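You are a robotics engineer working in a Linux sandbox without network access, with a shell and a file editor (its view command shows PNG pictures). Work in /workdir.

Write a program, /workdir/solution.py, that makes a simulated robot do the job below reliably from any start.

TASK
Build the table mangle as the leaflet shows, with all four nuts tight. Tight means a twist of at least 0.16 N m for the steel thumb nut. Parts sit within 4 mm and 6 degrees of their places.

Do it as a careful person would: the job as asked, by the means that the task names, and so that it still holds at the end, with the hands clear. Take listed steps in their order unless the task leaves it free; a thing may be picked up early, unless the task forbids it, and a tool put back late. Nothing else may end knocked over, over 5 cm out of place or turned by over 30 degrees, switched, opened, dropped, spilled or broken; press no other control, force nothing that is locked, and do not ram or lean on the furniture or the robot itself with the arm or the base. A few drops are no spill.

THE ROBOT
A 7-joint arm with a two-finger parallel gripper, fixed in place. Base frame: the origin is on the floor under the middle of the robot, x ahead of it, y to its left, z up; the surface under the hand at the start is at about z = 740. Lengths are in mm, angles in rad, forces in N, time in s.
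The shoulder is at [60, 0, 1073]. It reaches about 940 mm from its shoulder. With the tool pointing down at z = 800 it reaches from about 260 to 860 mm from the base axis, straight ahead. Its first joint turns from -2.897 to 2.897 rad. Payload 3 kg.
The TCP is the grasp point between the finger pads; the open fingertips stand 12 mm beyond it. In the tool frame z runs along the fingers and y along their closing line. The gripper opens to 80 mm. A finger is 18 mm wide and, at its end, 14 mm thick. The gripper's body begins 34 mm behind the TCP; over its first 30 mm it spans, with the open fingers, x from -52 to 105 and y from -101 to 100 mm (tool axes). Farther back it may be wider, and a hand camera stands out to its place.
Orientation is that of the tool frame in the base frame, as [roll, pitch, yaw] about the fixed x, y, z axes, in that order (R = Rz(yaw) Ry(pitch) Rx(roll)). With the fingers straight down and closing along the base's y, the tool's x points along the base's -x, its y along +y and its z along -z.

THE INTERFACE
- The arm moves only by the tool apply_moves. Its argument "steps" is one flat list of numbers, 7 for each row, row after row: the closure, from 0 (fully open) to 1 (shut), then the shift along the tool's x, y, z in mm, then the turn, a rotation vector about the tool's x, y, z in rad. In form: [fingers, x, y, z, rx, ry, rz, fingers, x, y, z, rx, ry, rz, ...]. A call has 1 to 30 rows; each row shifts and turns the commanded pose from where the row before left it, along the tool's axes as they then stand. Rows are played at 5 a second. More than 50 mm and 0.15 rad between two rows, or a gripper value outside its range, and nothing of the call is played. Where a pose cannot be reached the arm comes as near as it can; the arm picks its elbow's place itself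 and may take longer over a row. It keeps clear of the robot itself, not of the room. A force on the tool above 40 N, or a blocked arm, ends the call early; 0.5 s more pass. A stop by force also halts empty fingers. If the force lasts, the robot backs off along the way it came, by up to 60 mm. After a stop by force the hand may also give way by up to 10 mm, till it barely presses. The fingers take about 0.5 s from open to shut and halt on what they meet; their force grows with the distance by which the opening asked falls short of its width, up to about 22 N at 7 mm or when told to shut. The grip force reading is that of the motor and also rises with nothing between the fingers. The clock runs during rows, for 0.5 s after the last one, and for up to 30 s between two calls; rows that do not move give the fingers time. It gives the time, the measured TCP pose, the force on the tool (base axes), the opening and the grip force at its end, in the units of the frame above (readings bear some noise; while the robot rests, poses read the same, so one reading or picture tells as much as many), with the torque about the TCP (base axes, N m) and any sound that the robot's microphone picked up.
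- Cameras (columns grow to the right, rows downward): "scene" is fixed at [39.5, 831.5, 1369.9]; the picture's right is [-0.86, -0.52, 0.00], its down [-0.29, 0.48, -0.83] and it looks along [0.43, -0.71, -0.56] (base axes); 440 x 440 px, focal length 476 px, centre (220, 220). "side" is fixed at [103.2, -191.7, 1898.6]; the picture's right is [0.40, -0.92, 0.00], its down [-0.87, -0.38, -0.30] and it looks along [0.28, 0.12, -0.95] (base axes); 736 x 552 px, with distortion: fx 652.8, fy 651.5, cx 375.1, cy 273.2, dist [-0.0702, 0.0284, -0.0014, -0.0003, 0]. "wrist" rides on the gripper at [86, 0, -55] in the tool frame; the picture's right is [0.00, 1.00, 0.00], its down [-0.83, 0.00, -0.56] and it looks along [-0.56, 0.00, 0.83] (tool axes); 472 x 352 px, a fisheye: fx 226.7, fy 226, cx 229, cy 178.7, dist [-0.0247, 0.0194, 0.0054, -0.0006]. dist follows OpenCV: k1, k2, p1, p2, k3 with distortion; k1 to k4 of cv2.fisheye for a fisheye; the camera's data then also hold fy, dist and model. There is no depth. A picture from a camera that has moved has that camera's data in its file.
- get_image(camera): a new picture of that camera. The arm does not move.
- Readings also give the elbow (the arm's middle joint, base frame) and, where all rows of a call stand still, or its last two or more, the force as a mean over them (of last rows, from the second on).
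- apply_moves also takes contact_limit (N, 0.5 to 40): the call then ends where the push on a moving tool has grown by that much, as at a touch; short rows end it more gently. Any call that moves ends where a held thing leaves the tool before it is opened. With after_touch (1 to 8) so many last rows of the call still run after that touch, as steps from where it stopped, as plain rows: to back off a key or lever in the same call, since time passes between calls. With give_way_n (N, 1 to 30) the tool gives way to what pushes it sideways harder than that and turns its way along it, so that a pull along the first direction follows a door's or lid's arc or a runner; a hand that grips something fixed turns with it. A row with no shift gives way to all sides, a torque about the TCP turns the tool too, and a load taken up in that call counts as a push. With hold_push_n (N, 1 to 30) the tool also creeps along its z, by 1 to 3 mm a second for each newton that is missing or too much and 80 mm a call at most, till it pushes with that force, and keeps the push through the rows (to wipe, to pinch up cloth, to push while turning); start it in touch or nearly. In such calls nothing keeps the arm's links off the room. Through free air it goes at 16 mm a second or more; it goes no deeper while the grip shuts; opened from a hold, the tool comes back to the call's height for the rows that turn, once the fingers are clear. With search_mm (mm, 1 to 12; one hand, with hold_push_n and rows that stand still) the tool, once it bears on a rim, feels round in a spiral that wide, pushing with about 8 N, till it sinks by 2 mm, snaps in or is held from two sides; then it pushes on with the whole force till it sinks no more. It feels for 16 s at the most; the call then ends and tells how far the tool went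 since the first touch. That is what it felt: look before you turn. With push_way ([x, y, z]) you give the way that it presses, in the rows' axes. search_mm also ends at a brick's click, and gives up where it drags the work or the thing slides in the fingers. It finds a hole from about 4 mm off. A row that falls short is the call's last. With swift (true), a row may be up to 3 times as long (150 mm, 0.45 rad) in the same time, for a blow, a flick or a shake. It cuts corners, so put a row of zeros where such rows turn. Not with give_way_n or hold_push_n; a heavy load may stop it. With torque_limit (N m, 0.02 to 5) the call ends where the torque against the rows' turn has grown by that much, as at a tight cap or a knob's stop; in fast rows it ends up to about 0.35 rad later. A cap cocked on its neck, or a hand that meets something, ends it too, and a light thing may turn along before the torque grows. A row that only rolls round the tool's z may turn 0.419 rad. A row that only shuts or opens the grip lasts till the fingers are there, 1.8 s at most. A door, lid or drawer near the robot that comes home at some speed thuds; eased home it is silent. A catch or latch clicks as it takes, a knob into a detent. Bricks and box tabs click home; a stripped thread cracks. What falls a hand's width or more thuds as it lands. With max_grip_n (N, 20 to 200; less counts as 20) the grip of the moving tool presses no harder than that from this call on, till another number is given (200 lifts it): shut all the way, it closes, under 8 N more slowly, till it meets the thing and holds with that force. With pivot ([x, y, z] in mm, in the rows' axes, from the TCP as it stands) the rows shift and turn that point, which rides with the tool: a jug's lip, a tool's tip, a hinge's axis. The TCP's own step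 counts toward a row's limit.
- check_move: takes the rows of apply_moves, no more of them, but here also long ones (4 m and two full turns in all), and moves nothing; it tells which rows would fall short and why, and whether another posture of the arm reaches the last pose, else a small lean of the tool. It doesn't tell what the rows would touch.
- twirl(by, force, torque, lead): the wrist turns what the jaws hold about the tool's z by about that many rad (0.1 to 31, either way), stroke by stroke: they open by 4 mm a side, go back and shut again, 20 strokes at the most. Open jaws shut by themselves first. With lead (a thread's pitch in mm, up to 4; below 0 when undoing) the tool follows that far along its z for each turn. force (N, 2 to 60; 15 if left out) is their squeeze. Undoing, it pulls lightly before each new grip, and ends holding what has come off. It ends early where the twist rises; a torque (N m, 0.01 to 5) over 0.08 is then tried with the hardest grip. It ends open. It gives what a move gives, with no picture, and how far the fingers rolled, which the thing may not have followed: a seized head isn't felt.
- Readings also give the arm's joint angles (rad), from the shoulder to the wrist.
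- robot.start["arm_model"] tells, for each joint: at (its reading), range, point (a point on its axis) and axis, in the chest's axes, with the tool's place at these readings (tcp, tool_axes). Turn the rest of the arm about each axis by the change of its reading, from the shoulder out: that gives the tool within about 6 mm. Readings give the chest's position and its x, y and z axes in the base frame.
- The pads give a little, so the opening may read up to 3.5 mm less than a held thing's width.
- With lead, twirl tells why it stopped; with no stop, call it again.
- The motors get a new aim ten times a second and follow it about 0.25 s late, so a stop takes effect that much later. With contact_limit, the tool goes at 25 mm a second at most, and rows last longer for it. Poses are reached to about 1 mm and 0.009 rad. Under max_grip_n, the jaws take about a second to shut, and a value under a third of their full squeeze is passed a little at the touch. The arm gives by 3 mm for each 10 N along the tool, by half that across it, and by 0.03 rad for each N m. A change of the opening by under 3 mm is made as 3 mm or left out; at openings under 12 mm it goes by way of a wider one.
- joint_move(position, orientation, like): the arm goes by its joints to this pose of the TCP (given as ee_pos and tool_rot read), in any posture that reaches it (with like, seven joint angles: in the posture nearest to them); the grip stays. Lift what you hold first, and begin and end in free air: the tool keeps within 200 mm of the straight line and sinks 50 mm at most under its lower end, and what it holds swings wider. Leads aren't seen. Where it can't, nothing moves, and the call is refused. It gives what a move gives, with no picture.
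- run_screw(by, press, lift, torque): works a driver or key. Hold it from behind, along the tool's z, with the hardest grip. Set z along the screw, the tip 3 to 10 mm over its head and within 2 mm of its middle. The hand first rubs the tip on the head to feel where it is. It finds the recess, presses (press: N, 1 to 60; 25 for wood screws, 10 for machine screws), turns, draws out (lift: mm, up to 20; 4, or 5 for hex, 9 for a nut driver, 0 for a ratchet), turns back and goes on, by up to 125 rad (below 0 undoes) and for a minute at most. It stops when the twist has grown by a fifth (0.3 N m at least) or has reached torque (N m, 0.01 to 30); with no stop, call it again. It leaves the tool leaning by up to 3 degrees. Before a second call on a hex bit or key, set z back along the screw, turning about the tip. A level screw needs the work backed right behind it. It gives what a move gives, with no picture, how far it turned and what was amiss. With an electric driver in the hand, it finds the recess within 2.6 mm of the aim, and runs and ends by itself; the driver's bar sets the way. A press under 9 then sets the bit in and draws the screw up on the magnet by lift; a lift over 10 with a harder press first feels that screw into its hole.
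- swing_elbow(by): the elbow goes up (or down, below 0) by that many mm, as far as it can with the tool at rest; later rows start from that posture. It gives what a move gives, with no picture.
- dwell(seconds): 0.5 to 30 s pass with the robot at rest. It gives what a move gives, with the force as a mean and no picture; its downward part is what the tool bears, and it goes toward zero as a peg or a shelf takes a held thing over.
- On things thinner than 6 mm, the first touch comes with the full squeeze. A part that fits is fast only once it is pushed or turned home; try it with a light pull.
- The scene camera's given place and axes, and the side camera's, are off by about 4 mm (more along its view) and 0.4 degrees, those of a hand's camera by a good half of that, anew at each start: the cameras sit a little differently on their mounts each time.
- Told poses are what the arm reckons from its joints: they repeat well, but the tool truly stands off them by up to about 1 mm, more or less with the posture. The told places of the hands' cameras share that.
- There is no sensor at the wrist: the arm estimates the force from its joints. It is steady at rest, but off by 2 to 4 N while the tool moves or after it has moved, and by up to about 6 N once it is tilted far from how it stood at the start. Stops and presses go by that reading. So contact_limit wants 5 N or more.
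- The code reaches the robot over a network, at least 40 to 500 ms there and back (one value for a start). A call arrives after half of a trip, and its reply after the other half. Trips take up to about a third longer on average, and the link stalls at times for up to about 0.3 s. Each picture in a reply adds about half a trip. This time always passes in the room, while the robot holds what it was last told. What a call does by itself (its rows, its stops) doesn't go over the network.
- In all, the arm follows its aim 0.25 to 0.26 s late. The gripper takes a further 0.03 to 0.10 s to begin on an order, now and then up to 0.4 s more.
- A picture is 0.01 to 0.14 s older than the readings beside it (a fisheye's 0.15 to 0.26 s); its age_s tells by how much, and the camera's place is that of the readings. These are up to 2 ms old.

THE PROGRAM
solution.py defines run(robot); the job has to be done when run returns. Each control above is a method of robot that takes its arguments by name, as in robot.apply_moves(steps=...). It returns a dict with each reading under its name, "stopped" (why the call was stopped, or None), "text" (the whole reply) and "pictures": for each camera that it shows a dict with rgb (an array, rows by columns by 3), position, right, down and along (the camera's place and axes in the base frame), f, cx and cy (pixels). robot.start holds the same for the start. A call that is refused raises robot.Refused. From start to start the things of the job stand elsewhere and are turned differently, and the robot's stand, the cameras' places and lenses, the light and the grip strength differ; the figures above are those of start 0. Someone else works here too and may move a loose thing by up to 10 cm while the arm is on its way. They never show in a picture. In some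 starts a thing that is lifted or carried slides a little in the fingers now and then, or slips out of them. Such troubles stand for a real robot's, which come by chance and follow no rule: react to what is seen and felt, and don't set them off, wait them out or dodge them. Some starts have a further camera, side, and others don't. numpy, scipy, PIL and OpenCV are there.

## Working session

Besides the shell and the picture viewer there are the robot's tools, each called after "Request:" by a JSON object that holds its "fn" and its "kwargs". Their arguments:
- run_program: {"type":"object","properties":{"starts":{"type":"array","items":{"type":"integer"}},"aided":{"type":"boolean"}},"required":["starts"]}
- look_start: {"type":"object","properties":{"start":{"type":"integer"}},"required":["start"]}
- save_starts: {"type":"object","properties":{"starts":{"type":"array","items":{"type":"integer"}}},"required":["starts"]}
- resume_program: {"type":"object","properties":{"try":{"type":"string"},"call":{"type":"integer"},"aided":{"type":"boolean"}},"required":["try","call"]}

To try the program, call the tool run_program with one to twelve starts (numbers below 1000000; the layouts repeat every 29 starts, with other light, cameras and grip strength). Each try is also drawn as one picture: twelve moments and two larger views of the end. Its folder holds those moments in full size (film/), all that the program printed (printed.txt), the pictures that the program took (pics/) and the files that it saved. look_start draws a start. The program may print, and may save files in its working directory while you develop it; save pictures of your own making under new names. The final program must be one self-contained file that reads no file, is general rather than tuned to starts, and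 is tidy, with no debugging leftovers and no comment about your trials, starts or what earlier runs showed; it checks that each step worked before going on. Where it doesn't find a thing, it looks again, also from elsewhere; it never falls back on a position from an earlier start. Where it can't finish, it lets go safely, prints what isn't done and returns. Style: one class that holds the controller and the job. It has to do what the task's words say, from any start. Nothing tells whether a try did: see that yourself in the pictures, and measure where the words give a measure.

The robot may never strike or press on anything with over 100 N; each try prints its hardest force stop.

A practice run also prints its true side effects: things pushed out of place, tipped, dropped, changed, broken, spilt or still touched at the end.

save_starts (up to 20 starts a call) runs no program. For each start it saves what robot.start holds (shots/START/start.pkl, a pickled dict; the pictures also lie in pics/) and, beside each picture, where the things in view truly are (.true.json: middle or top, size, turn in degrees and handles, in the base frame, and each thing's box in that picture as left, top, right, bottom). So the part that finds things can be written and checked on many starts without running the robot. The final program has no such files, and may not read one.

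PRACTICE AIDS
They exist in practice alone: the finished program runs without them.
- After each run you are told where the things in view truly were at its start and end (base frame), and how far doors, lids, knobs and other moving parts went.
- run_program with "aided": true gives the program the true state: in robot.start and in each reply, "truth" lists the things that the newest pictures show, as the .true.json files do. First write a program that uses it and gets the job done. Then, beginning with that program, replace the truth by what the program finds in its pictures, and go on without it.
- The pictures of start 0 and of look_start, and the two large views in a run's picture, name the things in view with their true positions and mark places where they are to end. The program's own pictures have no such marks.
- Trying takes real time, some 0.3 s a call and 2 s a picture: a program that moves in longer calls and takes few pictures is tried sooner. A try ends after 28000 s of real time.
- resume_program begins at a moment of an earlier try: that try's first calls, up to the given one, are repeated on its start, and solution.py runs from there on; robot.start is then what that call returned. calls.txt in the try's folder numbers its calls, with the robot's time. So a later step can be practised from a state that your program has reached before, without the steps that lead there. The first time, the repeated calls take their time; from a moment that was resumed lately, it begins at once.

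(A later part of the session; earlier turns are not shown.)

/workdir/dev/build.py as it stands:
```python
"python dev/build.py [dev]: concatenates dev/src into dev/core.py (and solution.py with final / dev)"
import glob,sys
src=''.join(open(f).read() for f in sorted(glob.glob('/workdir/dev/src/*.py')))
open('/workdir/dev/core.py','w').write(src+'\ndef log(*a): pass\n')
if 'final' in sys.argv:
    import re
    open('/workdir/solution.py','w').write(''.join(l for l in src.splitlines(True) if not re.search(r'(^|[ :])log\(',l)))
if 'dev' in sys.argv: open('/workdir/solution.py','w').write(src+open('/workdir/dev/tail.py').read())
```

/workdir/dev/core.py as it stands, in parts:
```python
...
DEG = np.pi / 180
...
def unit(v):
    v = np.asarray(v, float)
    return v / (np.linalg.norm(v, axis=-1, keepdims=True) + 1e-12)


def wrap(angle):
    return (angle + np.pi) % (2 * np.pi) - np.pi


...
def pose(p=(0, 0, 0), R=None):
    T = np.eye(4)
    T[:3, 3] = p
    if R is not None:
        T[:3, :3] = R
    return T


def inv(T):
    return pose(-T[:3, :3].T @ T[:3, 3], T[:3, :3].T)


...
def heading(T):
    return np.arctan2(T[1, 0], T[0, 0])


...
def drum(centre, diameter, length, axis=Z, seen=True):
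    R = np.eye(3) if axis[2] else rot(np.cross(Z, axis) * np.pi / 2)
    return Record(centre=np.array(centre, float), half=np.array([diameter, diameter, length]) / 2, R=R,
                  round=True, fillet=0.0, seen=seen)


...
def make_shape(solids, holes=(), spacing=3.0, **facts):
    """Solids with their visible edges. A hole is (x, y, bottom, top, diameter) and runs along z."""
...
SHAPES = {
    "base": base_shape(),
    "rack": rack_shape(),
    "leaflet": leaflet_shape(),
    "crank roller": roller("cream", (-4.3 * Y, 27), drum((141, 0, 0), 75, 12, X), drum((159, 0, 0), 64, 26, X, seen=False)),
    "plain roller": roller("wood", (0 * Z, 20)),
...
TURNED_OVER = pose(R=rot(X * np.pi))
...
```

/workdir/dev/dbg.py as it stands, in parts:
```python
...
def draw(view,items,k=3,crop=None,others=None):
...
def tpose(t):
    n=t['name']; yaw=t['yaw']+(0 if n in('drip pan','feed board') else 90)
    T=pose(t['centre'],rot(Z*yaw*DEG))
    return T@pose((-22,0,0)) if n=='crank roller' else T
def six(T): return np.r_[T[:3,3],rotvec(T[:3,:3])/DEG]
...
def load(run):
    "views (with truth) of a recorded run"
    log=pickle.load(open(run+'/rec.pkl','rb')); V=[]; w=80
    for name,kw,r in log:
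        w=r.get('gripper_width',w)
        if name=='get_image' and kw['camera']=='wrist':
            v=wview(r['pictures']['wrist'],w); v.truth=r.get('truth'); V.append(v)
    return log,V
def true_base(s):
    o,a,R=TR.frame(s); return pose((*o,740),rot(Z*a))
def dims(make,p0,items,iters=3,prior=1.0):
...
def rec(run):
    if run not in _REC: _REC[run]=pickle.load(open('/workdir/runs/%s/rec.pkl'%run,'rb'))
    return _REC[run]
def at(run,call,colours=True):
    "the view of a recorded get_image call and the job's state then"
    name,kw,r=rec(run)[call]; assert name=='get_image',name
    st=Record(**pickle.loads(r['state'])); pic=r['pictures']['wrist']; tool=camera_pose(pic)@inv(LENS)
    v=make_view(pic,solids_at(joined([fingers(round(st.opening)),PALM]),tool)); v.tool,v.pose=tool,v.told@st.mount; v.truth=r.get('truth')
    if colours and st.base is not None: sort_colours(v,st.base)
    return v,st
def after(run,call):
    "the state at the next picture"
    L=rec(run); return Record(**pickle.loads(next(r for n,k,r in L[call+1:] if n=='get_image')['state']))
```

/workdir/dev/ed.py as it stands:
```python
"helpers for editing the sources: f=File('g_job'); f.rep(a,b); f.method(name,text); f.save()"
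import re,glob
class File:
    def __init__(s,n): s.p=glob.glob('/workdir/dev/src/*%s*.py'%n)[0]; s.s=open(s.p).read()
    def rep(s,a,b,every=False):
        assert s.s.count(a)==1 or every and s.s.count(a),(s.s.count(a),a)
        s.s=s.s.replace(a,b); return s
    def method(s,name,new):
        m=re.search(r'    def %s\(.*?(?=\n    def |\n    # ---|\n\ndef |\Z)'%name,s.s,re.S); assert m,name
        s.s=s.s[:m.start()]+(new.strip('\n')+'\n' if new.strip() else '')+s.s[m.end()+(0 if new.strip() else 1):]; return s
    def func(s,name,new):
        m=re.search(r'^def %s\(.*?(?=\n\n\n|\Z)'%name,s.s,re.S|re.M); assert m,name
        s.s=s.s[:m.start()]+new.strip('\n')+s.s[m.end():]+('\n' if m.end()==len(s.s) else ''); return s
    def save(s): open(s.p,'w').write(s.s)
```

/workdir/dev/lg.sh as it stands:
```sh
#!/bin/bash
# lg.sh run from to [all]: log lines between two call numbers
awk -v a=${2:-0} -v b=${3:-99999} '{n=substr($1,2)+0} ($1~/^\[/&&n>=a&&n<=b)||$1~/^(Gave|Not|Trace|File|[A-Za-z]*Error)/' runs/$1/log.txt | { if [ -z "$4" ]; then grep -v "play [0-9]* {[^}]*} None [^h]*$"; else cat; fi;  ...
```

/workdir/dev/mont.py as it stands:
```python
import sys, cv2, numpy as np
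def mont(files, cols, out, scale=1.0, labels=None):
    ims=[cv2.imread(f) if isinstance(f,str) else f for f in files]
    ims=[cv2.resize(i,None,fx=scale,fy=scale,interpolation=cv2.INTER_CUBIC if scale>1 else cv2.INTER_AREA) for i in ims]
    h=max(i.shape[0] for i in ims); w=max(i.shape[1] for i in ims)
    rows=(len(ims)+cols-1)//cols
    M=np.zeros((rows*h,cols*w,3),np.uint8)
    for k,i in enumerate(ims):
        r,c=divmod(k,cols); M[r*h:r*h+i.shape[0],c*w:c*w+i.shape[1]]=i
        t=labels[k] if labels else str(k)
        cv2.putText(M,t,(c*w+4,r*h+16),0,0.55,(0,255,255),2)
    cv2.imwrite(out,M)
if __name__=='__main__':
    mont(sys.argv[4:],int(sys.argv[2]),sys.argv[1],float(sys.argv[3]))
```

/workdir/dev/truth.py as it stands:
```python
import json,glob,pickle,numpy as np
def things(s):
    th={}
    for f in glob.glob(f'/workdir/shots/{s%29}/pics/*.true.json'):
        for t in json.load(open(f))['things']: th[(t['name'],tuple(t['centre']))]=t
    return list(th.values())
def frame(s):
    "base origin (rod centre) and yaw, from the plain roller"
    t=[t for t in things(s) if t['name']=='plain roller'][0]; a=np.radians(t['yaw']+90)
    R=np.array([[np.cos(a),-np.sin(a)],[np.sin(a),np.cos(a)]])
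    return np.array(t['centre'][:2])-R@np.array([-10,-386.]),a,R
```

```bash
cd /workdir; cat > dev/t22.py <<'E'
from dbg import *
import sys
for run in sorted(glob.glob('runs/%s*'%sys.argv[1])):
    run=run[5:]; L=rec(run); was=False; E=[]
    for i,(n,k,r) in enumerate(L):
        if n=='get_image' and 'state' in r:
            st=Record(**pickle.loads(r['state']))
            if st.held and not was:
                v,st=at(run,i,False); ts=[t for t in r['truth'] if t['name']==st.held.kind]
                if ts:
                    t=min(ts,key=lambda t:np.linalg.norm(np.array(t['centre'])-v.tool[:3,3])); T=tpose(t); P=inv(v.tool)@T
                    try: nx=after(run,i); est=nx.held.pose if nx.held else nx.fixed[-1].pose*np.nan
                    except StopIteration: continue
                    d=P[:3,3]-st.held.pose[:3,3]; w=v.tool[:3,:3]@d
                    if 'roller' not in st.held.kind: E.append(w)
                    if np.abs(d).max()>1.9 and 'crank' not in st.held.kind or t['tilt']>0: print(run,i,st.held.kind,'truth-prior',d,'tilt',t['tilt'],'yaw %.1f'%(wrap(2*(heading(T)-heading(v.tool@st.held.pose)))/2/DEG))
            was=bool(st.held)
    print(run,'median world offset',np.median(E,0),'mad',np.median(np.abs(E-np.median(E,0)),0),len(E))
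E
python dev/t22.py 019; grep -h "hold" runs/019*/log.txt | awk 'NR%2==0' | wc -l; ls dev/*.py; grep -n "slid" -i dev/*.py | head
```

```text
019_start0 179 crank roller truth-prior [-1.58 -0.6   2.29] tilt 90 yaw -0.3
019_start0 204 crank roller truth-prior [-0.41 -0.07  6.81] tilt 92 yaw 0.9
019_start0 233 crank roller truth-prior [-1.27 -0.45  3.49] tilt 89 yaw -0.2
019_start0 261 crank roller truth-prior [-1.59 -0.07  4.41] tilt 89 yaw -0.3
019_start0 290 crank roller truth-prior [-1.56 -0.53  3.28] tilt 89 yaw -0.5
019_start0 320 crank roller truth-prior [-1.34 -0.07  3.77] tilt 89 yaw -0.4
019_start0 347 crank roller truth-prior [-0.83 -0.32  3.84] tilt 89 yaw -0.4
019_start0 372 crank roller truth-prior [-0.99 -0.07  3.11] tilt 89 yaw -0.4
019_start0 median world offset [-0.77 -1.05  0.27] mad [0.45 0.31 0.02] 3
019_start13 183 crank roller truth-prior [ 2.05 -1.35  0.35] tilt 91 yaw 0.3
019_start13 211 crank roller truth-prior [-1.55 -1.95  2.31] tilt 91 yaw 0.3
019_start13 242 crank roller truth-prior [-2.   -1.01  3.04] tilt 91 yaw 0.2
019_start13 270 crank roller truth-prior [-4.09 -1.61  3.31] tilt 91 yaw 0.3
019_start13 298 crank roller truth-prior [-1.9  -1.46  2.62] tilt 90 yaw -0.0
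019_start13 325 crank roller truth-prior [-1.46 -1.72  2.86] tilt 91 yaw 0.2
019_start13 353 crank roller truth-prior [-1.07 -1.41  2.59] tilt 90 yaw 0.1
019_start13 380 crank roller truth-prior [-1.88 -1.8   8.08] tilt 90 yaw 0.4
019_start13 median world offset [1.17 0.04 0.76] mad [0.07 0.02 0.16] 3
019_start15 83 black bearing truth-prior [ 0.77 -0.29  1.16] tilt 1 yaw 0.2
019_start15 161 crank roller truth-prior [-0.9   0.95  2.74] tilt 91 yaw 0.2
019_start15 238 plain roller truth-prior [ 1.72 -0.58  0.88] tilt 90 yaw 0.6
019_start15 median world offset [-0.25  0.08  0.23] mad [0.44 0.4  0.65] 14
019_start27 224 crank roller truth-prior [-2.45 -1.04  3.11] tilt 91 yaw 0.5
019_start27 298 plain roller truth-prior [1.96 0.16 1.34] tilt 90 yaw -0.3
019_start27 median world offset [-0.7  -0.7  -0.22] mad [0.31 0.24 0.76] 14
019_start3 90 black bearing truth-prior [ 3.6   0.39 -0.05] tilt 0 yaw 0.0
019_start3 116 black bearing truth-prior [2.6  0.08 0.37] tilt 0 yaw 0.2
019_start3 167 crank roller truth-prior [-0.77 -1.53  2.12] tilt 91 yaw -0.1
019_start3 195 cream bearing truth-prior [ 2.28 -0.27  0.77] tilt 0 yaw 0.1
019_start3 220 cream bearing truth-prior [1.61 0.95 0.83] tilt 1 yaw -0.1
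019_start3 246 plain roller truth-prior [2.6  1.38 1.62] tilt 90 yaw 0.0
019_start3 281 plain roller truth-prior [-2.61  2.1   3.46] tilt 90 yaw -0.1
019_start3 median world offset [-2.29  0.09 -0.4 ] mad [0.44 0.34 0.42] 5
019_start6 116 black bearing truth-prior [ 2.27 -0.97 -0.54] tilt 0 yaw 0.1
019_start6 140 black bearing truth-prior [ 2.26 -0.47 -0.58] tilt 0 yaw 0.2
019_start6 210 crank roller truth-prior [-2.48 -1.09  2.39] tilt 91 yaw -1.8
019_start6 238 cream bearing truth-prior [ 2.09 -1.18 21.22] tilt 0 yaw 0.0
019_start6 263 cream bearing truth-prior [ 2.37 -0.    0.49] tilt 0 yaw 0.1
019_start6 286 plain roller truth-prior [2.21 1.29 0.78] tilt 90 yaw 0.3
019_start6 312 plain roller truth-prior [-2.36  1.7   3.23] tilt 90 yaw 0.2
019_start6 354 plain roller truth-prior [-1.56  0.95  3.86] tilt 90 yaw -0.7
019_start6 397 plain roller truth-prior [-1.52  0.65  2.95] tilt 90 yaw -0.0
019_start6 423 plain roller truth-prior [-2.93  1.14  3.78] tilt 90 yaw 0.0
019_start6 449 plain roller truth-prior [-2.54  1.22  4.  ] tilt 90 yaw -0.8
019_start6 median world offset [-0.91 -1.92 -0.08] mad [0.37 0.24 0.63] 5
181
dev/build.py
dev/colstat.py
dev/core.py
dev/dbg.py
dev/dry.py
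dev/ed.py
dev/exp_full.py
dev/g_job_old.py
dev/last.py
dev/leaf.py
dev/lib.py
dev/mkcache.py
dev/mont.py
dev/t1.py
dev/t10.py
dev/t11.py
dev/t12.py
dev/t13.py
dev/t14.py
dev/t15.py
dev/t16.py
dev/t17.py
dev/t18.py
dev/t19.py
dev/t2.py
dev/t20.py
dev/t21.py
dev/t22.py
dev/t3.py
dev/t4.py
dev/t5.py
dev/t6.py
dev/t7.py
dev/t8.py
dev/t9.py
dev/tab.py
dev/tail.py
dev/truth.py
dev/core.py:701:                slide = draws.uniform(-1, 1, 100) * (shape.half[0] - shape.half[1]) * np.resize((0.2, 0.8, 0.8), 100)
dev/core.py:703:                seeds += list(np.c_[points[:, :2] + slide[:, None] * np.c_[np.cos(turns), np.sin(turns)], np.zeros((100, 3)), turns])
dev/g_job_old.py:54:    def slide(self, by, pace, limit=None):
dev/g_job_old.py:101:        self.slide(way * backs[np.argmax(np.minimum(room, 16))], 8)
dev/g_job_old.py:250:        if not self.slide(tool[:3, 2] * 33, 3, 12):
dev/g_job_old.py:253:        self.slide(tool[:3, 2] * 5, 1.5, 10)
dev/g_job_old.py:262:        self.slide(-tool[:3, 2] * 30, 8)
dev/g_job_old.py:312:        self.slide(-Z * 12, 1.5, 10)
dev/g_job_old.py:319:        self.slide(-tool[:3, 2] * HOVER, 8)
dev/g_job_old.py:397:            if self.slide(-Z * 9, 1, 8):
```

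```bash
cd /workdir; for s in 0 3 6 13 15 27; do grep -h calibrated runs/019_start$s/log.txt; python - <<E
import sys; sys.path.insert(0,'/workdir/dev')
from dbg import *
print('   true',true_base($s)[:3,3],heading(true_base($s))/DEG)
E
done; dev/lg.sh 019_start3 78 126 | cut -c1-130;  dev/lg.sh 019_start6 225 245 a| cut -c1-130
```

```text
[30] calibrated 9 0.6565158826272988 [494.    1.  739.6] 0.16298249386308428 [ 0.4  0.1 -2.1] [-0.   0.1  0.1]
   true [494.   0. 740.] 0.0
[30] calibrated 9 0.6782890349707221 [596.2 -50.3 740.3] 0.06123293681405504 [-0.4 -0.   1.9] [ 0.1  0.1 -0.1]
   true [594. -50. 740.] 0.0
[30] calibrated 9 0.688008539076427 [385.  386.3 739.6] 44.93240330564677 [ 4.1  0.6 -4.4] [-0.  -0.1  0.2]
   true [385.13 385.01 740.  ] 45.00000000000001
[30] calibrated 9 0.66007690743022 [541.9 149.8 738.8] -0.05716338185837918 [ 1.4  0.8 -0.8] [-0.3  0.3  0. ]
   true [544. 150. 740.] 0.0
[30] calibrated 9 0.7390077560445095 [455.2 313.3 740.5] 44.727303714192196 [ 0.4 -0.2 -0.4] [-0.2 -0.2  0.1]
   true [455.13 314.01 740.  ] 45.00000000000001
[30] calibrated 9 0.7070475183650992 [544.5   0.4 740.1] 0.13337575293334059 [ 1.   1.6 -4.5] [0.2 0.3 0. ]
   true [544.   0. 740.] 0.0
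[78] found drip pan 0.92 False [455. 58.9 748.9] [0. 0. 1.]
[78] STEP 0 black bearing clock 114.1
[78] TAKE black bearing [-45.5 505.9 12.1] w 24.0 38 lean 0 cost 0.3
[82] hover 1.16 0.82 [-0.2 0.3 -0.1]
[90] hold 0.75 n102 [-0.1 0.6 -0. ] [0. -0.9 -0. ]
[90] hold 0.75 n102 [-0.1 0.6 -0.1] [0. -1. -0.]
[90] base 0.65 n234 [0.4 0.6 -0.1]
[94] let go at 22.320845535130502
[102] seat 0.66 0.66 0.31 0.35 0.38 0.36 0.25 0.29 0.26 0.25 0.26 0.32 0.25 0.25 0.26 0.29 0.34 0.29 0.29 0.24 0.31 0.35 n115 [0.8
[102] STEP 1 black bearing clock 165.0
[102] TAKE black bearing [134.4 191.5 12. ] w 24.0 38 lean 0 cost 1.2
[106] hover 1.14 0.84 [-0.3 -0.3 0. ]
[116] hold 0.78 n102 [0.1 0.5 -0.3] [0. -0.6 0. ]
[116] hold 0.78 n102 [0.1 0.5 -0.3] [0. -0.6 0. ]
[116] base 0.71 n206 [-0.1 -0.6 -0. ]
[118] let go at 23.170092335310983
[126] seat 0.70 0.69 0.51 0.37 0.41 0.43 0.42 0.22 0.27 0.26 0.22 0.24 0.17 0.15 0.20 0.20 0.21 0.17 0.14 0.15 0.16 0.15 n114 [1. 
[126] STEP 2 drip pan clock 209.4
[126] TAKE drip pan [-141.1 109.4 8.6] w 60.0 74 lean 0 cost 0.6
Gave up: the plain roller cannot be taken up.
Not built in: plain roller, pressure pad, pressure pad, red buffer, red buffer, red buffer, red buffer, brass bridge, brass bridge
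[225] play 3 {} None [344.1 349.5 974.8] [-1.1 1.1 -0. ] 37.8 [1.7, -0.8, -1.7]
[227] play 14 {} None [80.1 464.2 824.2] [-0.7 0.2 -1.9] 37.8 [3.2, -0.1, 0.2]
[228] hover 1.02 0.78 [-0.2 -0.6 0.5]
[229] play 4 {} None [80.9 463.2 803.7] [0.3 -0.2 -0.9] 37.8 [0.8, -1.3, 0.9]
[230] play 2 {} None [80.9 463.2 803.5] [0.3 -0.2 -1.1] 37.8 [0.2, -1.5, 0.4]
[231] play 2 {} None [80.2 463.1 804.6] [-0.4 -0.3 0. ] 37.8 [0.7, -1.9, 0.7]
[232] play 10 L12 None [80.5 463.8 770.9] [-0.1 0.4 -0.7] 37.8 [0.8, -0.3, 0.3]
[233] play 5 L10 None [80.5 463.3 766.5] [-0.1 -0.1 -0.1] 37.8 [0.7, -2.2, 1.5]
[234] play 3 {'max_grip_n': 200} None [80.6 463.3 766.5] [0. -0.1 -0.1] 23.8 [0.8, -1.9, 1.8]
[235] play 5 {} None [80.3 463. 796.6] [-0.3 -0.4 0. ] 23.4 [1.2, -1.6, -0.7]
[237] play 15 {} None [306.2 465.1 952. ] [-1.1 1. 7.5] 23.4 [-4.1, -1.3, 15.0]
[238] hold 0.27 n101 [-0.1 0.2 -0.1] [-0. 0.3 0. ]
[238] hold 0.32 n95 [-0. 0.3 -3. ] [0. 0.9 0. ]
[238] base 0.66 n175 [-0.2 0.3 -0.1]
[239] play 3 {} None [306.7 463.9 930.4] [-0.5 -0.2 -3. ] 23.4 [1.6, -1.7, -0.7]
[240] play 2 {} None [307.3 463.4 932.1] [0.1 -0.7 -1.3] 23.4 [1.6, -0.6, -1.2]
[241] play 2 {} None [307.3 463.4 932.1] [0.1 -0.7 -1.3] 23.4 [1.5, -0.6, -1.3]
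[242] play 10 L8 None [307.3 463.7 924.5] [0.1 -0.4 0.1] 23.4 [1.1, -0.8, 0.2]
[242] let go at 1.0
[243] play 30 L12 None [307.4 464.4 852.2] [0.2 0.3 1.2] 23.4 [2.4, -0.2, -0.5]
[244] play 9 L12 row 4: TOUCH [307.8 464.6 851.7] [0.6 0.5 20.3] 23.4 [2.9, -1.7, 0.6]
[245] play 3 {} None [307.9 464.5 851.8] [0.7 0.4 0.9] 31.3 [2.5, -1.6, 0.3]
Gave up: the plain roller is not on its seat.
Not built in: plain roller, pressure pad, pressure pad, red buffer, red buffer, red buffer, red buffer, brass bridge, brass bridge
```

```bash
cd /workdir; ls runs/014_start29 runs/014_start58; head -c 2500 runs/014_start29/printed.txt; echo; head -c 1500 runs/014_start58/printed.txt
```

```text
runs/014_start29:
calls.txt
film
film.png
log.pkl
pics
printed.txt
solution.py

runs/014_start58:
calls.txt
film
film.png
log.pkl
pics
printed.txt
solution.py
SHORT ["row 11 (row 11: the arm would meet the robot's body; short by 20.0 mm and 0.105 rad)"]
turn STOP short [304.8, 102.4, 973.5] 79.9 2.8
SHORT ["row 1 (row 1: the arm would meet the robot's body; short by 36.0 mm and 0.0 rad)"]
SHORT ["row 1 (row 1: the arm would meet the robot's body; short by 18.0 mm and 0.0 rad)"]
down STOP short [304.8, 102.6, 973.7] 79.9 4.7
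SHORT ["row 1 (row 1: the arm would meet the robot's body; short by 20.0 mm and 0.0 rad)"]
up STOP short [304.8, 102.6, 973.7] 0.0 7.3
drip up ([14.2, -4.1, 224.7], -87.0, 0) w 0.0 28.4
drip above ([116.5, -193.2, 50.1], -87.0, 0) w 0.0 29.1
black up ([-0.2, -0.6, 5.2], -17.0, 0) w 23.5 36.7
black above ([0.3, 0.3, 4.9], -90.0, 1) w 23.5 37.0
in STOP stopped in row 24: the force on the tool changed by as much as was asked; the commanded pose now lies on the row's line, as far along as the tool got [493.5, 109.9, 840.3] 23.5 39.7
black up ([-1.3, 0.3, 6.0], -75.0, 0) w 23.5 36.9
black above ([-1.8, -0.3, 5.7], -90.0, 0) w 23.5 37.1
in STOP stopped in row 20: the force on the tool changed by as much as was asked; the commanded pose now lies on the row's line, as far along as the tool got [493.7, -109.6, 859.0] 23.5 59.4
crank up ([-7.1, 0.1, -2.9], -90.0, 90) w 39.1 37.4
crank above ([-7.2, -0.2, -2.6], -180.0, 90) w 39.1 36.9
up STOP stopped in row 8: the held thing left the tool; the commanded pose is now the measured one [394.1, 350.7, 961.2] 0.0 92.3
up heard: thud
cream up ([19.2, -0.2, 178.1], 116.0, 66) w 0.0 26.9
cream above ([101.9, 246.0, 158.2], 112.0, 90) w 0.0 27.0
cream up ([0.0, 0.0, 5.3], 75.0, 1) w 23.8 37.6
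cream above ([-0.2, 0.1, 5.5], 90.0, 1) w 23.8 37.1
plain up ([10.1, -0.3, -0.4], -90.0, 90) w 38.9 36.8
plain above ([9.2, -0.4, -0.2], -180.0, 90) w 38.9 37.0
pres up ([-0.2, -0.7, 7.9], -97.0, 0) w 23.0 36.9
pres above ([0.0, -0.6, 10.2], -90.0, 0) w 23.0 37.0
pres up ([-0.1, -0.3, 8.4], -86.0, 0) w 23.0 37.3
pres above ([0.1, -0.4, 8.6], -90.0, 0) w 23.0 37.0
red up ([0.4, -0.6, 7.2], 3.0, 0) w 14.9 36.3
red above ([1.2, 0.2, 7.2], 3.0, 0) w 14.9 36.9
down STOP stopped in row 3: the force on the tool passed its limit at 40 N (the readings are from after the stop); the commanded pose is now the measured one [424.1, 266.2, 781.2] 40.3 211.3
red up ([-44.1, -156.2, 95.0], 3.0, 1) w 0.0 28.1
red above ([52.5, -0.0, 60.7], 3.0, 1) w 0.0 27.4
in STOP stopped in row 4: the force on the tool passed its limit at 40 N (the readings are from after the stop); the commanded pose is 
SHORT ["row 11 (row 11: the arm would meet the robot's body; short by 9.0 mm and 0.052 rad)"]
turn STOP short [303.8, 112.2, 966.6] 80.1 3.0
SHORT ["row 1 (row 1: the arm would meet the robot's body; short by 43.0 mm and 0.0 rad)"]
SHORT ["row 1 (row 1: the arm would meet the robot's body; short by 19.0 mm and 0.0 rad)"]
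down STOP short [303.7, 112.2, 967.0] 80.1 4.9
SHORT ["row 1 (row 1: the arm would meet the robot's body; short by 9.0 mm and 0.0 rad)"]
up STOP short [303.7, 112.2, 967.0] 0.0 7.6
drip up ([4.1, -3.8, 218.0], -87.0, 0) w 0.0 19.2
drip above ([115.4, -195.8, 51.0], -87.0, 0) w 0.0 20.2
black up ([0.2, 0.8, 6.4], -17.0, 0) w 23.4 40.0
black above ([0.9, -0.1, 6.1], -89.0, 0) w 23.4 40.1
in STOP stopped in row 9: the force on the tool changed by as much as was asked; the commanded pose now lies on the row's line, as far along as the tool got [494.3, 110.6, 903.9] 23.4 38.8
open heard: thud
up STOP stopped in row 8: the held thing left the tool; the commanded pose is now the measured one [589.0, 192.1, 959.0] 0.0 49.9
black up ([2.3, -0.8, 207.0], -72.0, 0) w 0.0 28.7
black above ([-0.3, 219.4, 136.2], -90.0, 0) w 0.0 29.0
crank up ([-7.2, 0.6, -1.4], -90.0, 90) w 39.0 40.1
crank above ([-7.0, -0.1, -1.2], 180.0, 90) w 39.0 39.4
cream up ([-0.7, 0.3, 5.1], 100.0, 0) w 23.7 40.2
cream above ([-0.5, 0.1, 5.2], 90.0, 0) w 23.7 39.9
cream up ([-0.4, 0.4, 7.0], 75.0, 2) w 23.7 39.6
cream above ([-0.4, -0.3, 7.4], 90.0, 1) w 23.7 40.3
plain up ([9.7, 0.1, 1.2], -90.0,
```

```bash
cd /workdir; for s in 29 58 87 116; do echo == $s; grep -E "^[a-z]+ (up|above) " runs/014_start$s/printed.txt | grep -v "w 0.0" | awk '{k=$1; $1=""; if ($2=="up") printf "\n%s %s",k,$0; else printf " ->%s",$0}' | sed -E 's/ w [0-9.]+ [0-9.]+//g; s/above//; s/ up//'; echo; done
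```

```text
== 29

black  ([-0.2, -0.6, 5.2], -17.0, 0) ->  ([0.3, 0.3, 4.9], -90.0, 1)
black  ([-1.3, 0.3, 6.0], -75.0, 0) ->  ([-1.8, -0.3, 5.7], -90.0, 0)
crank  ([-7.1, 0.1, -2.9], -90.0, 90) ->  ([-7.2, -0.2, -2.6], -180.0, 90)
cream  ([0.0, 0.0, 5.3], 75.0, 1) ->  ([-0.2, 0.1, 5.5], 90.0, 1)
plain  ([10.1, -0.3, -0.4], -90.0, 90) ->  ([9.2, -0.4, -0.2], -180.0, 90)
pres  ([-0.2, -0.7, 7.9], -97.0, 0) ->  ([0.0, -0.6, 10.2], -90.0, 0)
pres  ([-0.1, -0.3, 8.4], -86.0, 0) ->  ([0.1, -0.4, 8.6], -90.0, 0)
red  ([0.4, -0.6, 7.2], 3.0, 0) ->  ([1.2, 0.2, 7.2], 3.0, 0)
red  ([0.6, -0.5, 5.9], 0.0, 0) ->  ([-0.1, -0.6, 6.2], 0.0, 0)
red  ([-0.2, -0.2, 6.4], -111.0, 0) ->  ([0.8, 0.2, 6.7], -111.0, 0)
brass  ([1.3, -0.2, 7.7], -12.0, 0) ->  ([0.8, -0.5, 7.8], -90.0, 0)
== 58

black  ([0.2, 0.8, 6.4], -17.0, 0) ->  ([0.9, -0.1, 6.1], -89.0, 0)
crank  ([-7.2, 0.6, -1.4], -90.0, 90) ->  ([-7.0, -0.1, -1.2], 180.0, 90)
cream  ([-0.7, 0.3, 5.1], 100.0, 0) ->  ([-0.5, 0.1, 5.2], 90.0, 0)
cream  ([-0.4, 0.4, 7.0], 75.0, 2) ->  ([-0.4, -0.3, 7.4], 90.0, 1)
plain  ([9.7, 0.1, 1.2], -90.0, 89) ->  ([9.8, 0.2, 1.3], 180.0, 89)
pres  ([-0.2, 0.0, 7.2], -97.0, 0) ->  ([-0.6, 0.5, 7.2], -90.0, 0)
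pres  ([-0.9, -0.1, 7.7], -86.0, 0) ->  ([-1.2, 0.1, 8.2], -90.0, 0)
red  ([-0.4, -0.0, 6.7], 3.0, 0) ->  ([-0.1, -0.2, 6.4], 3.0, 0)
red  ([-0.3, 0.3, 5.3], -22.0, 0) ->  ([-1.2, -0.4, 5.1], -22.0, 0)
red  ([-0.5, -0.6, 8.0], -111.0, 0) ->  ([-0.8, 0.0, 9.7], -112.0, 1)
brass  ([-0.4, 0.2, 7.2], 117.0, 0) ->  ([-0.2, 0.2, 7.9], 90.0, 0)
brass  ([-0.3, 0.3, 7.9], -12.0, 0)
== 87

black  ([-0.9, 0.4, 4.7], -17.0, 0) ->  ([-0.5, 0.6, 4.8], -90.0, 0)
black  ([-0.2, -0.3, 5.4], -75.0, 0) ->  ([-0.5, -0.2, 5.6], -90.0, 0)
crank  ([-7.7, 0.0, -0.2], -90.0, 90) ->  ([-8.0, 0.2, -0.3], -180.0, 90)
cream  ([1.3, 0.1, 5.1], 100.0, 0) ->  ([1.8, -0.4, 5.0], 90.0, 0)
cream  ([1.4, -0.1, 4.1], 75.0, 0) ->  ([1.5, 0.3, 4.1], 90.0, 0)
plain  ([8.5, -0.4, -0.2], -90.0, 90) ->  ([8.9, 0.2, -1.4], -180.0, 90)
pres  ([0.9, 0.1, 9.3], -86.0, 0) ->  ([1.0, -0.2, 8.5], -90.0, 0)
red  ([-0.8, 0.0, 5.0], 3.0, 0) ->  ([-1.4, 0.0, 5.5], 3.0, 0)
red  ([0.1, 0.1, 6.2], -21.0, 0) ->  ([-0.3, -0.5, 5.2], -21.0, 0)
red  ([-1.3, 0.5, 6.2], 0.0, 0) ->  ([-1.2, -0.1, 6.3], 0.0, 0)
red  ([-0.9, 0.1, 5.7], -112.0, 0) ->  ([-1.5, 0.0, 6.1], -112.0, 0)
brass  ([1.7, 0.2, 9.1], 117.0, 0) ->  ([1.9, 0.1, 9.0], 90.0, 0)
brass  ([1.0, 0.1, 8.7], -12.0, 0) ->  ([1.0, -0.0, 8.1], -90.0, 0)
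== 116

black  ([0.2, -0.5, 5.1], -17.0, 0) ->  ([-0.1, 0.2, 5.8], -89.0, 0)
crank  ([-5.6, 0.7, -0.8], -90.0, 90) ->  ([-5.5, -0.4, -1.7], -180.0, 90)
cream  ([-1.2, 0.0, 6.1], 100.0, 0) ->  ([-2.0, -0.2, 6.3], 90.0, 0)
plain  ([10.4, 0.2, 0.2], -90.0, 90) ->  ([13.5, 0.7, 2.1], 180.0, 88)
pres  ([4.0, 0.2, 5.1], -97.0, 1)
pres  ([-0.3, 0.1, 6.8], -86.0, 0) ->  ([-0.2, 0.2, 6.7], -90.0, 0)
red  ([2.0, 0.6, 5.6], 3.0, 0) ->  ([1.6, 0.5, 5.9], 3.0, 0)
red  ([2.1, -0.0, 6.5], -21.0, 0) ->  ([1.7, 0.3, 6.2], -21.0, 0)
red  ([-0.6, -0.6, 5.9], 0.0, 0) ->  ([-0.1, 0.0, 5.6], 0.0, 0)
red  ([-2.1, -0.0, 5.7], -113.0, 0) ->  ([-1.3, -0.2, 5.7], -113.0, 0)
brass  ([-2.6, 0.0, 7.5], 117.0, 0) ->  ([-2.7, -0.2, 7.2], 90.0, 0)
brass  ([0.7, 0.2, 9.5], -12.0, 0) ->  ([0.5, 0.4, 8.7], -90.0, 1)
```

```bash
cd /workdir; dev/lg.sh 019_start3 236 264 a | cut -c1-130; python - <<'E'
import sys; sys.path.insert(0,'/workdir/dev')
from dbg import *
L=rec('019_start3')
for i in range(245,264):
    n,k,r=L[i]
    if n=='get_image':
        v,st=at('019_start3',i); print(i,six(v.tool@TURNED_OVER),[(t['name'],t['centre'],t['yaw'],t['tilt']) for t in r['truth'] if 'plain' in t['name'] or 'cream' in t['name']])
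    elif n=='apply_moves' and r['stopped']: print(i,r['ee_pos'],r['tool_rot'],r['wrist_force'],r['wrist_torque'])
v,st=at('019_start3',255 if L[255][0]=='get_image' else 251); cv2.imwrite('/tmp/a.png',draw(v,[(SHAPES['plain roller'],v.tool@st.held.pose)]+[(SHAPES[t.kind],t.pose) for t in st.fixed if 'cream' in t.kind],k=3))
E
```

```text
[236] hover 0.87 0.63 [0.1 0.7 0.5]
[237] play 4 {} None [576.9 -436.6 821.8] [0.8 0.1 0.9] 53.6 [-0.3, 0.7, 0.0]
[238] play 2 {} None [576.9 -436.6 822. ] [0.8 0.1 1.1] 53.6 [-0.3, 0.6, -0.1]
[239] play 2 {} None [576.2 -437.3 820.8] [0.1 -0.6 -0.1] 53.6 [0.1, 0.7, -0.5]
[240] play 10 L12 None [576.1 -436.4 787.3] [-0.3 0.3 -0.6] 53.6 [-0.2, -0.2, 0.6]
[241] play 5 L10 None [576.2 -436.8 782.7] [-0.2 -0.1 -0.2] 53.6 [-0.1, -0.7, 1.5]
[242] play 3 {'max_grip_n': 200} None [576. -436.8 782.7] [-0.4 -0.1 -0.2] 39.2 [1.0, -0.2, -0.4]
[243] play 5 {} None [575.7 -436.8 812.8] [-0.5 -0.1 -0.1] 39.2 [-0.6, 1.1, -5.1]
[245] play 19 {} None [595.5 -61.8 935.8] [-0.7 1. -1.3] 39.2 [-1.0, -1.1, -3.3]
[246] hold 0.36 n59 [0.2 0.3 -0.3] [-0. 0.2 0.1]
[246] hold 0.63 n51 [-0.4 0.3 -4.3] [-0. -2.5 0. ]
[246] base 0.55 n30 [0.2 0.3 -0. ]
[247] play 2 {} None [596.4 -63.4 932.8] [-0.4 -0.2 -0.5] 39.2 [0.1, 1.5, -3.8]
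[248] play 25 L12 None [596.2 -63.9 862.6] [-0.6 -0.7 0.3] 39.2 [-0.5, 1.9, -1.6]
[249] hold 0.62 n51 [-0. 0.1 -0.1] [0. -0. -0.]
[249] hold 0.59 n56 [-0.1 0.1 -0.4] [-0. -0.3 -0. ]
[249] base 0.55 n23 [0.1 -0.2 -0. ]
[250] play 2 {} None [596.5 -64.8 860.6] [-0.2 -1.1 0.3] 39.2 [0.2, 0.9, -2.2]
[251] play 2 {} None [596.5 -64.8 860.7] [-0.2 -1.1 0.4] 39.2 [0.0, 1.0, -2.2]
[252] play 2 {} None [596.6 -63.5 860.8] [-0.1 0.2 0.5] 39.2 [-1.0, 0.1, -2.1]
[253] play 20 L10 row 11: TOUCH [597. -61.8 849.8] [0.3 1.9 17.5] 39.2 [-2.1, 3.2, -2.6]
[253] laid at [0.3 1.9 17.5]
[254] play 5 {} None [596.4 -63.8 862.2] [-0.3 -0.1 -0.1] 39.2 [0.2, 0.4, -3.8]
[255] hold 0.54 n50 [0. -0. -0.6] [0. 0.8 0. ]
[255] hold 0.51 n55 [-0.4 0. -0.3] [0. 1.1 0. ]
[255] base 0.46 n24 [0.2 0.1 -0. ]
[256] play 2 {} None [596.9 -63. 859.1] [0.1 0.2 -0.3] 39.2 [-0.2, 1.1, -3.7]
[257] play 20 L10 row 11: TOUCH [596.6 -62.5 849.4] [-0.2 0.7 18. ] 39.2 [0.1, 1.1, -3.2]
[257] laid at [-0.2 0.7 18. ]
[258] play 5 {} None [596.8 -63.3 861.7] [-0. -0.1 0.3] 39.2 [0.5, -0.4, -3.9]
[259] hold 0.53 n52 [0.1 0. -0.3] [0. 0.5 -0. ]
[259] hold 0.60 n50 [4.3 0. 0.1] [-0. 0.8 -0. ]
[259] base 0.44 n20 [0.4 0.2 -0. ]
[260] play 2 {} None [596.7 -59.4 860.2] [-0.3 -0.7 0.9] 39.2 [-1.6, -0.4, -2.4]
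[261] play 2 {} None [596.9 -59.3 859.2] [-0.1 -0.6 -0.1] 39.2 [-0.4, -0.5, -2.1]
[262] play 20 L10 row 19: TOUCH [596.9 -59.1 837.1] [-0.1 -0.4 5.8] 39.2 [-1.3, -0.9, -3.5]
[262] laid at [-0.1 -0.4 5.8]
[263] play 3 {} None [597. -59.1 837.1] [0. -0.3 0. ] 47.2 [0.8, -0.5, -0.5]
[264] play 6 {} None [596.9 -58.3 887.6] [-0.1 -0.5 0.5] 47.2 [-1.2, 0.7, -0.3]
Gave up: the plain roller cannot be taken up.
Not built in: plain roller, pressure pad, pressure pad, red buffer, red buffer, red buffer, red buffer, brass bridge, brass bridge
246 [595.38 -61.78 935.41  -0.42  -0.2  -90.01] [('cream bearing', [594.0, -160.0, 825.0], 90.0, 0), ('cream bearing', [594.0, 61.0, 825.0], 90.0, 0), ('plain roller', [594.0, -52.0, 936.0], 0.0, 90)]
249 [596.2  -64.   863.05  -2.04  -2.07 -90.11] [('cream bearing', [594.0, -160.0, 825.0], 90.0, 0), ('cream bearing', [594.0, 61.0, 825.0], 90.0, 0), ('plain roller', [594.0, -54.0, 864.0], 0.0, 93)]
253 [596.0, -60.9, 849.4] [-3.14, -0.054, -1.567] [-2.1, 3.2, -2.6] [-0.13, -0.23, 0.08]
255 [596.54 -64.12 861.84  -2.29  -2.59 -89.8 ] [('cream bearing', [594.0, -161.0, 825.0], 90.0, 0), ('cream bearing', [594.0, 61.0, 825.0], 90.0, 0), ('plain roller', [595.0, -53.0, 862.0], 1.0, 94)]
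257 [595.5, -61.3, 849.4] [-3.14, -0.044, -1.567] [0.1, 1.1, -3.2] [-0.17, -0.04, 0.06]
259 [596.82 -63.15 861.9   -1.87  -1.53 -89.81] [('cream bearing', [594.0, -161.0, 825.0], 90.0, 0), ('cream bearing', [594.0, 61.0, 825.0], 90.0, 0), ('plain roller', [595.0, -53.0, 862.0], 1.0, 94)]
262 [595.8, -58.1, 836.9] [-3.138, -0.012, -1.565] [-1.3, -0.9, -3.5] [-0.15, -0.17, 0.13]
```

View /tmp/a.png

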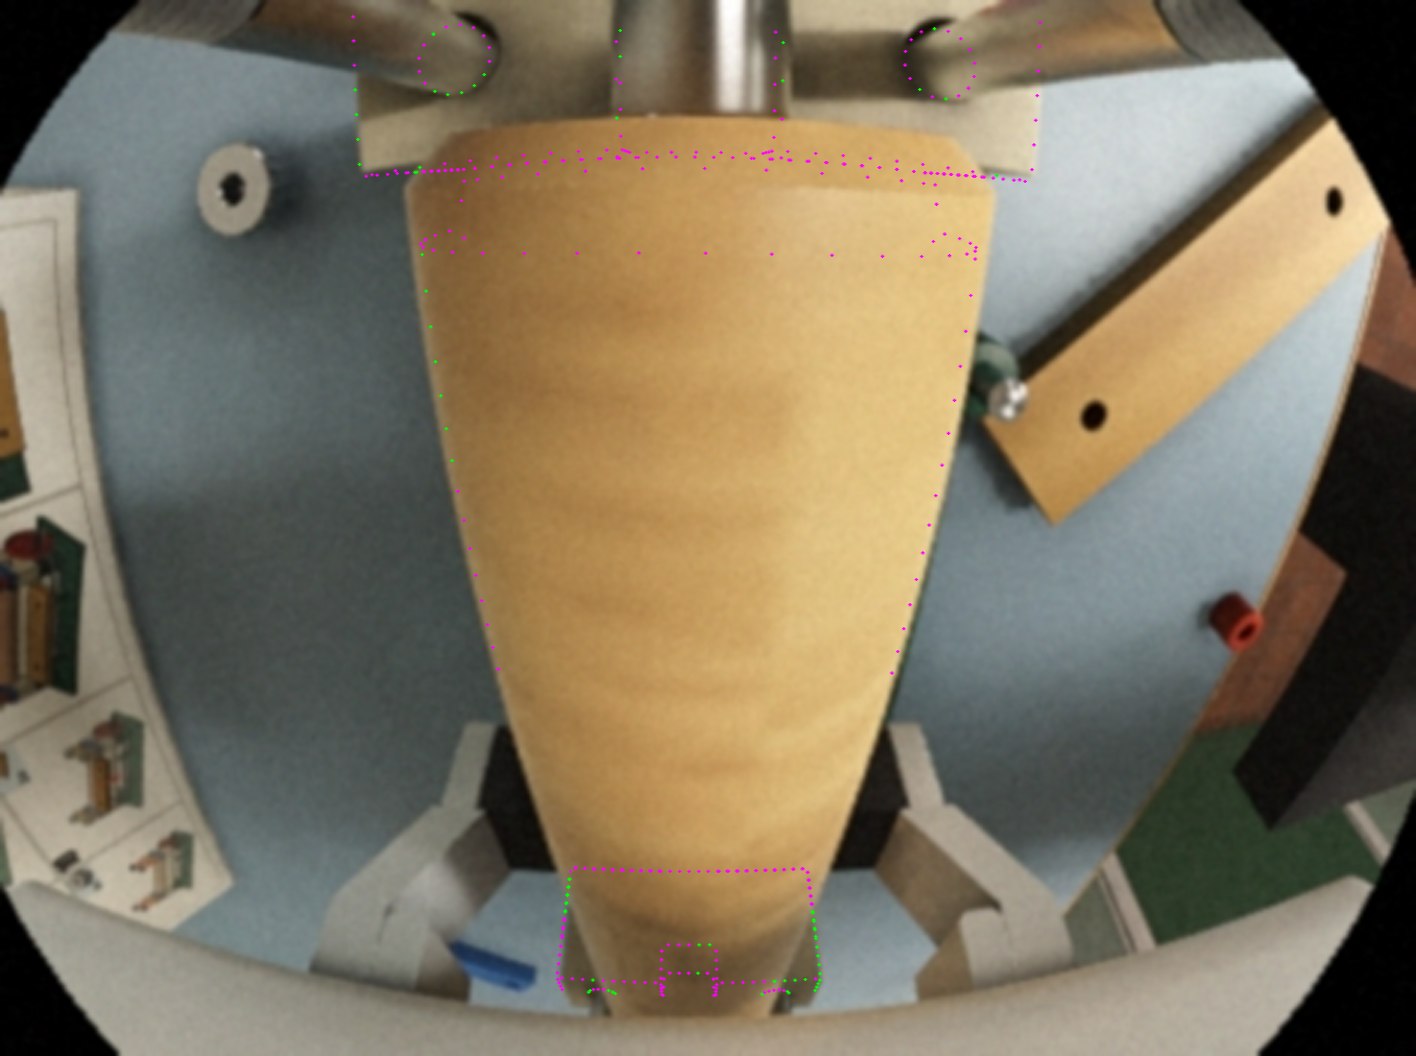

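```bash
cd /workdir; cat > /tmp/e.py <<'E'
import sys; sys.path.insert(0,'/workdir/dev')
from ed import File
f=File('c_vision')
f.rep('''    graze = (radius / distance)[:, None]
    points = core + radius[:, None] * (out * np.sqrt(1 - np.minimum(graze, 0.9) ** 2) + to_eye * graze)
''','''    across = eye - core - ((eye - core) * tangent).sum(1, keepdims=True) * tangent
    graze = np.minimum(radius / (np.linalg.norm(across, axis=1) + 1e-9), 0.9)[:, None]
    points = core + radius[:, None] * (out * np.sqrt(1 - graze ** 2) + unit(across) * graze)
''')
f.rep('''/ (colour[:, 1:-1].mean(2) + 30)''','''/ (cv2.blur(colour.mean(2), (15, 1))[:, 1:-1] + 30)''')
f.save()
E
python /tmp/e.py; cat > dev/t23.py <<'E'
from dbg import *
def rol(p):
    a,b,r,R,ra,La=p
    return make_shape([drum((0,0,0),2*R,2*a,X),drum((0,0,0),2*r,2*b,X),drum((0,0,0),2*ra,2*La,X)],spacing=3.0)
data=pickle.load(open('/tmp/data.pkl','rb')); items=[]
for s in (0,3,6,13,15,27):
    D=[d for d in data if d[0]=='plain roller' and d[5]==s]
    items.append([[d[1] for d in D],D[0][2],(3,3,.5,1e-4,1e-4,.02),D[0][4]])
hands=[]
for run,c in (('019_start27',298),('019_start3',246),('019_start6',286),('019_start15',238)):
    v,st=at(run,c,False); P=st.held.pose.copy(); P[0,3]+=2; P[2,3]=-1; hands.append([[v],v.tool@P,(1,1,1,.005,.005,.005),None])
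p=dims(rol,np.array([91,95,17,20,5.9,127.5]),items+hands,iters=4)
for it,s in zip(items,(0,3,6,13,15,27)):
    st=after('019_start%d'%s,60); print(s,(inv(st.base)@it[1])[:3,3])
for h in hands: print(six(inv(h[0][0].tool)@h[1]@TURNED_OVER))
ims=[draw(h[0][0],[(rol(p),h[1])],k=3)[:500,300:1100] for h in hands[:2]]
for it in items[1:3]:
    v=min(it[0],key=lambda v:np.linalg.norm(v.pose[:3,3]-it[1][:3,3])); ims.append(draw(v,[(rol(p),it[1])],k=3,others=it[3])[:500,300:1100])
cv2.imwrite('/tmp/a.png',np.vstack([np.hstack(ims[:2]),np.hstack(ims[2:])]))
E
python dev/t23.py
```

```text
[ 91.42  95.08  17.34  20.08   5.91 127.34] score 0.685
[ 91.9   95.2   17.76  20.11   5.93 127.28] score 0.696
[ 92.32  95.4   18.    20.13   5.93 127.36] score 0.713
[ 92.47  95.51  18.12  20.13   5.92 127.46] score 0.742
0 [ -11.11 -386.01   44.37]
3 [ -10.96 -386.7    44.38]
6 [  -9.79 -386.37   44.41]
13 [ -10.65 -385.58   44.73]
15 [  -6.93 -386.37   44.19]
27 [ -11.29 -385.95   44.37]
[-9.73 -0.04 -1.15  0.    0.33  0.13]
[-10.06   0.39  -2.05   0.    -0.08  -0.  ]
[ -9.     0.43  -2.35   0.2    0.   179.95]
[-9.53  0.31 -1.73 -0.    0.2   0.04]
```

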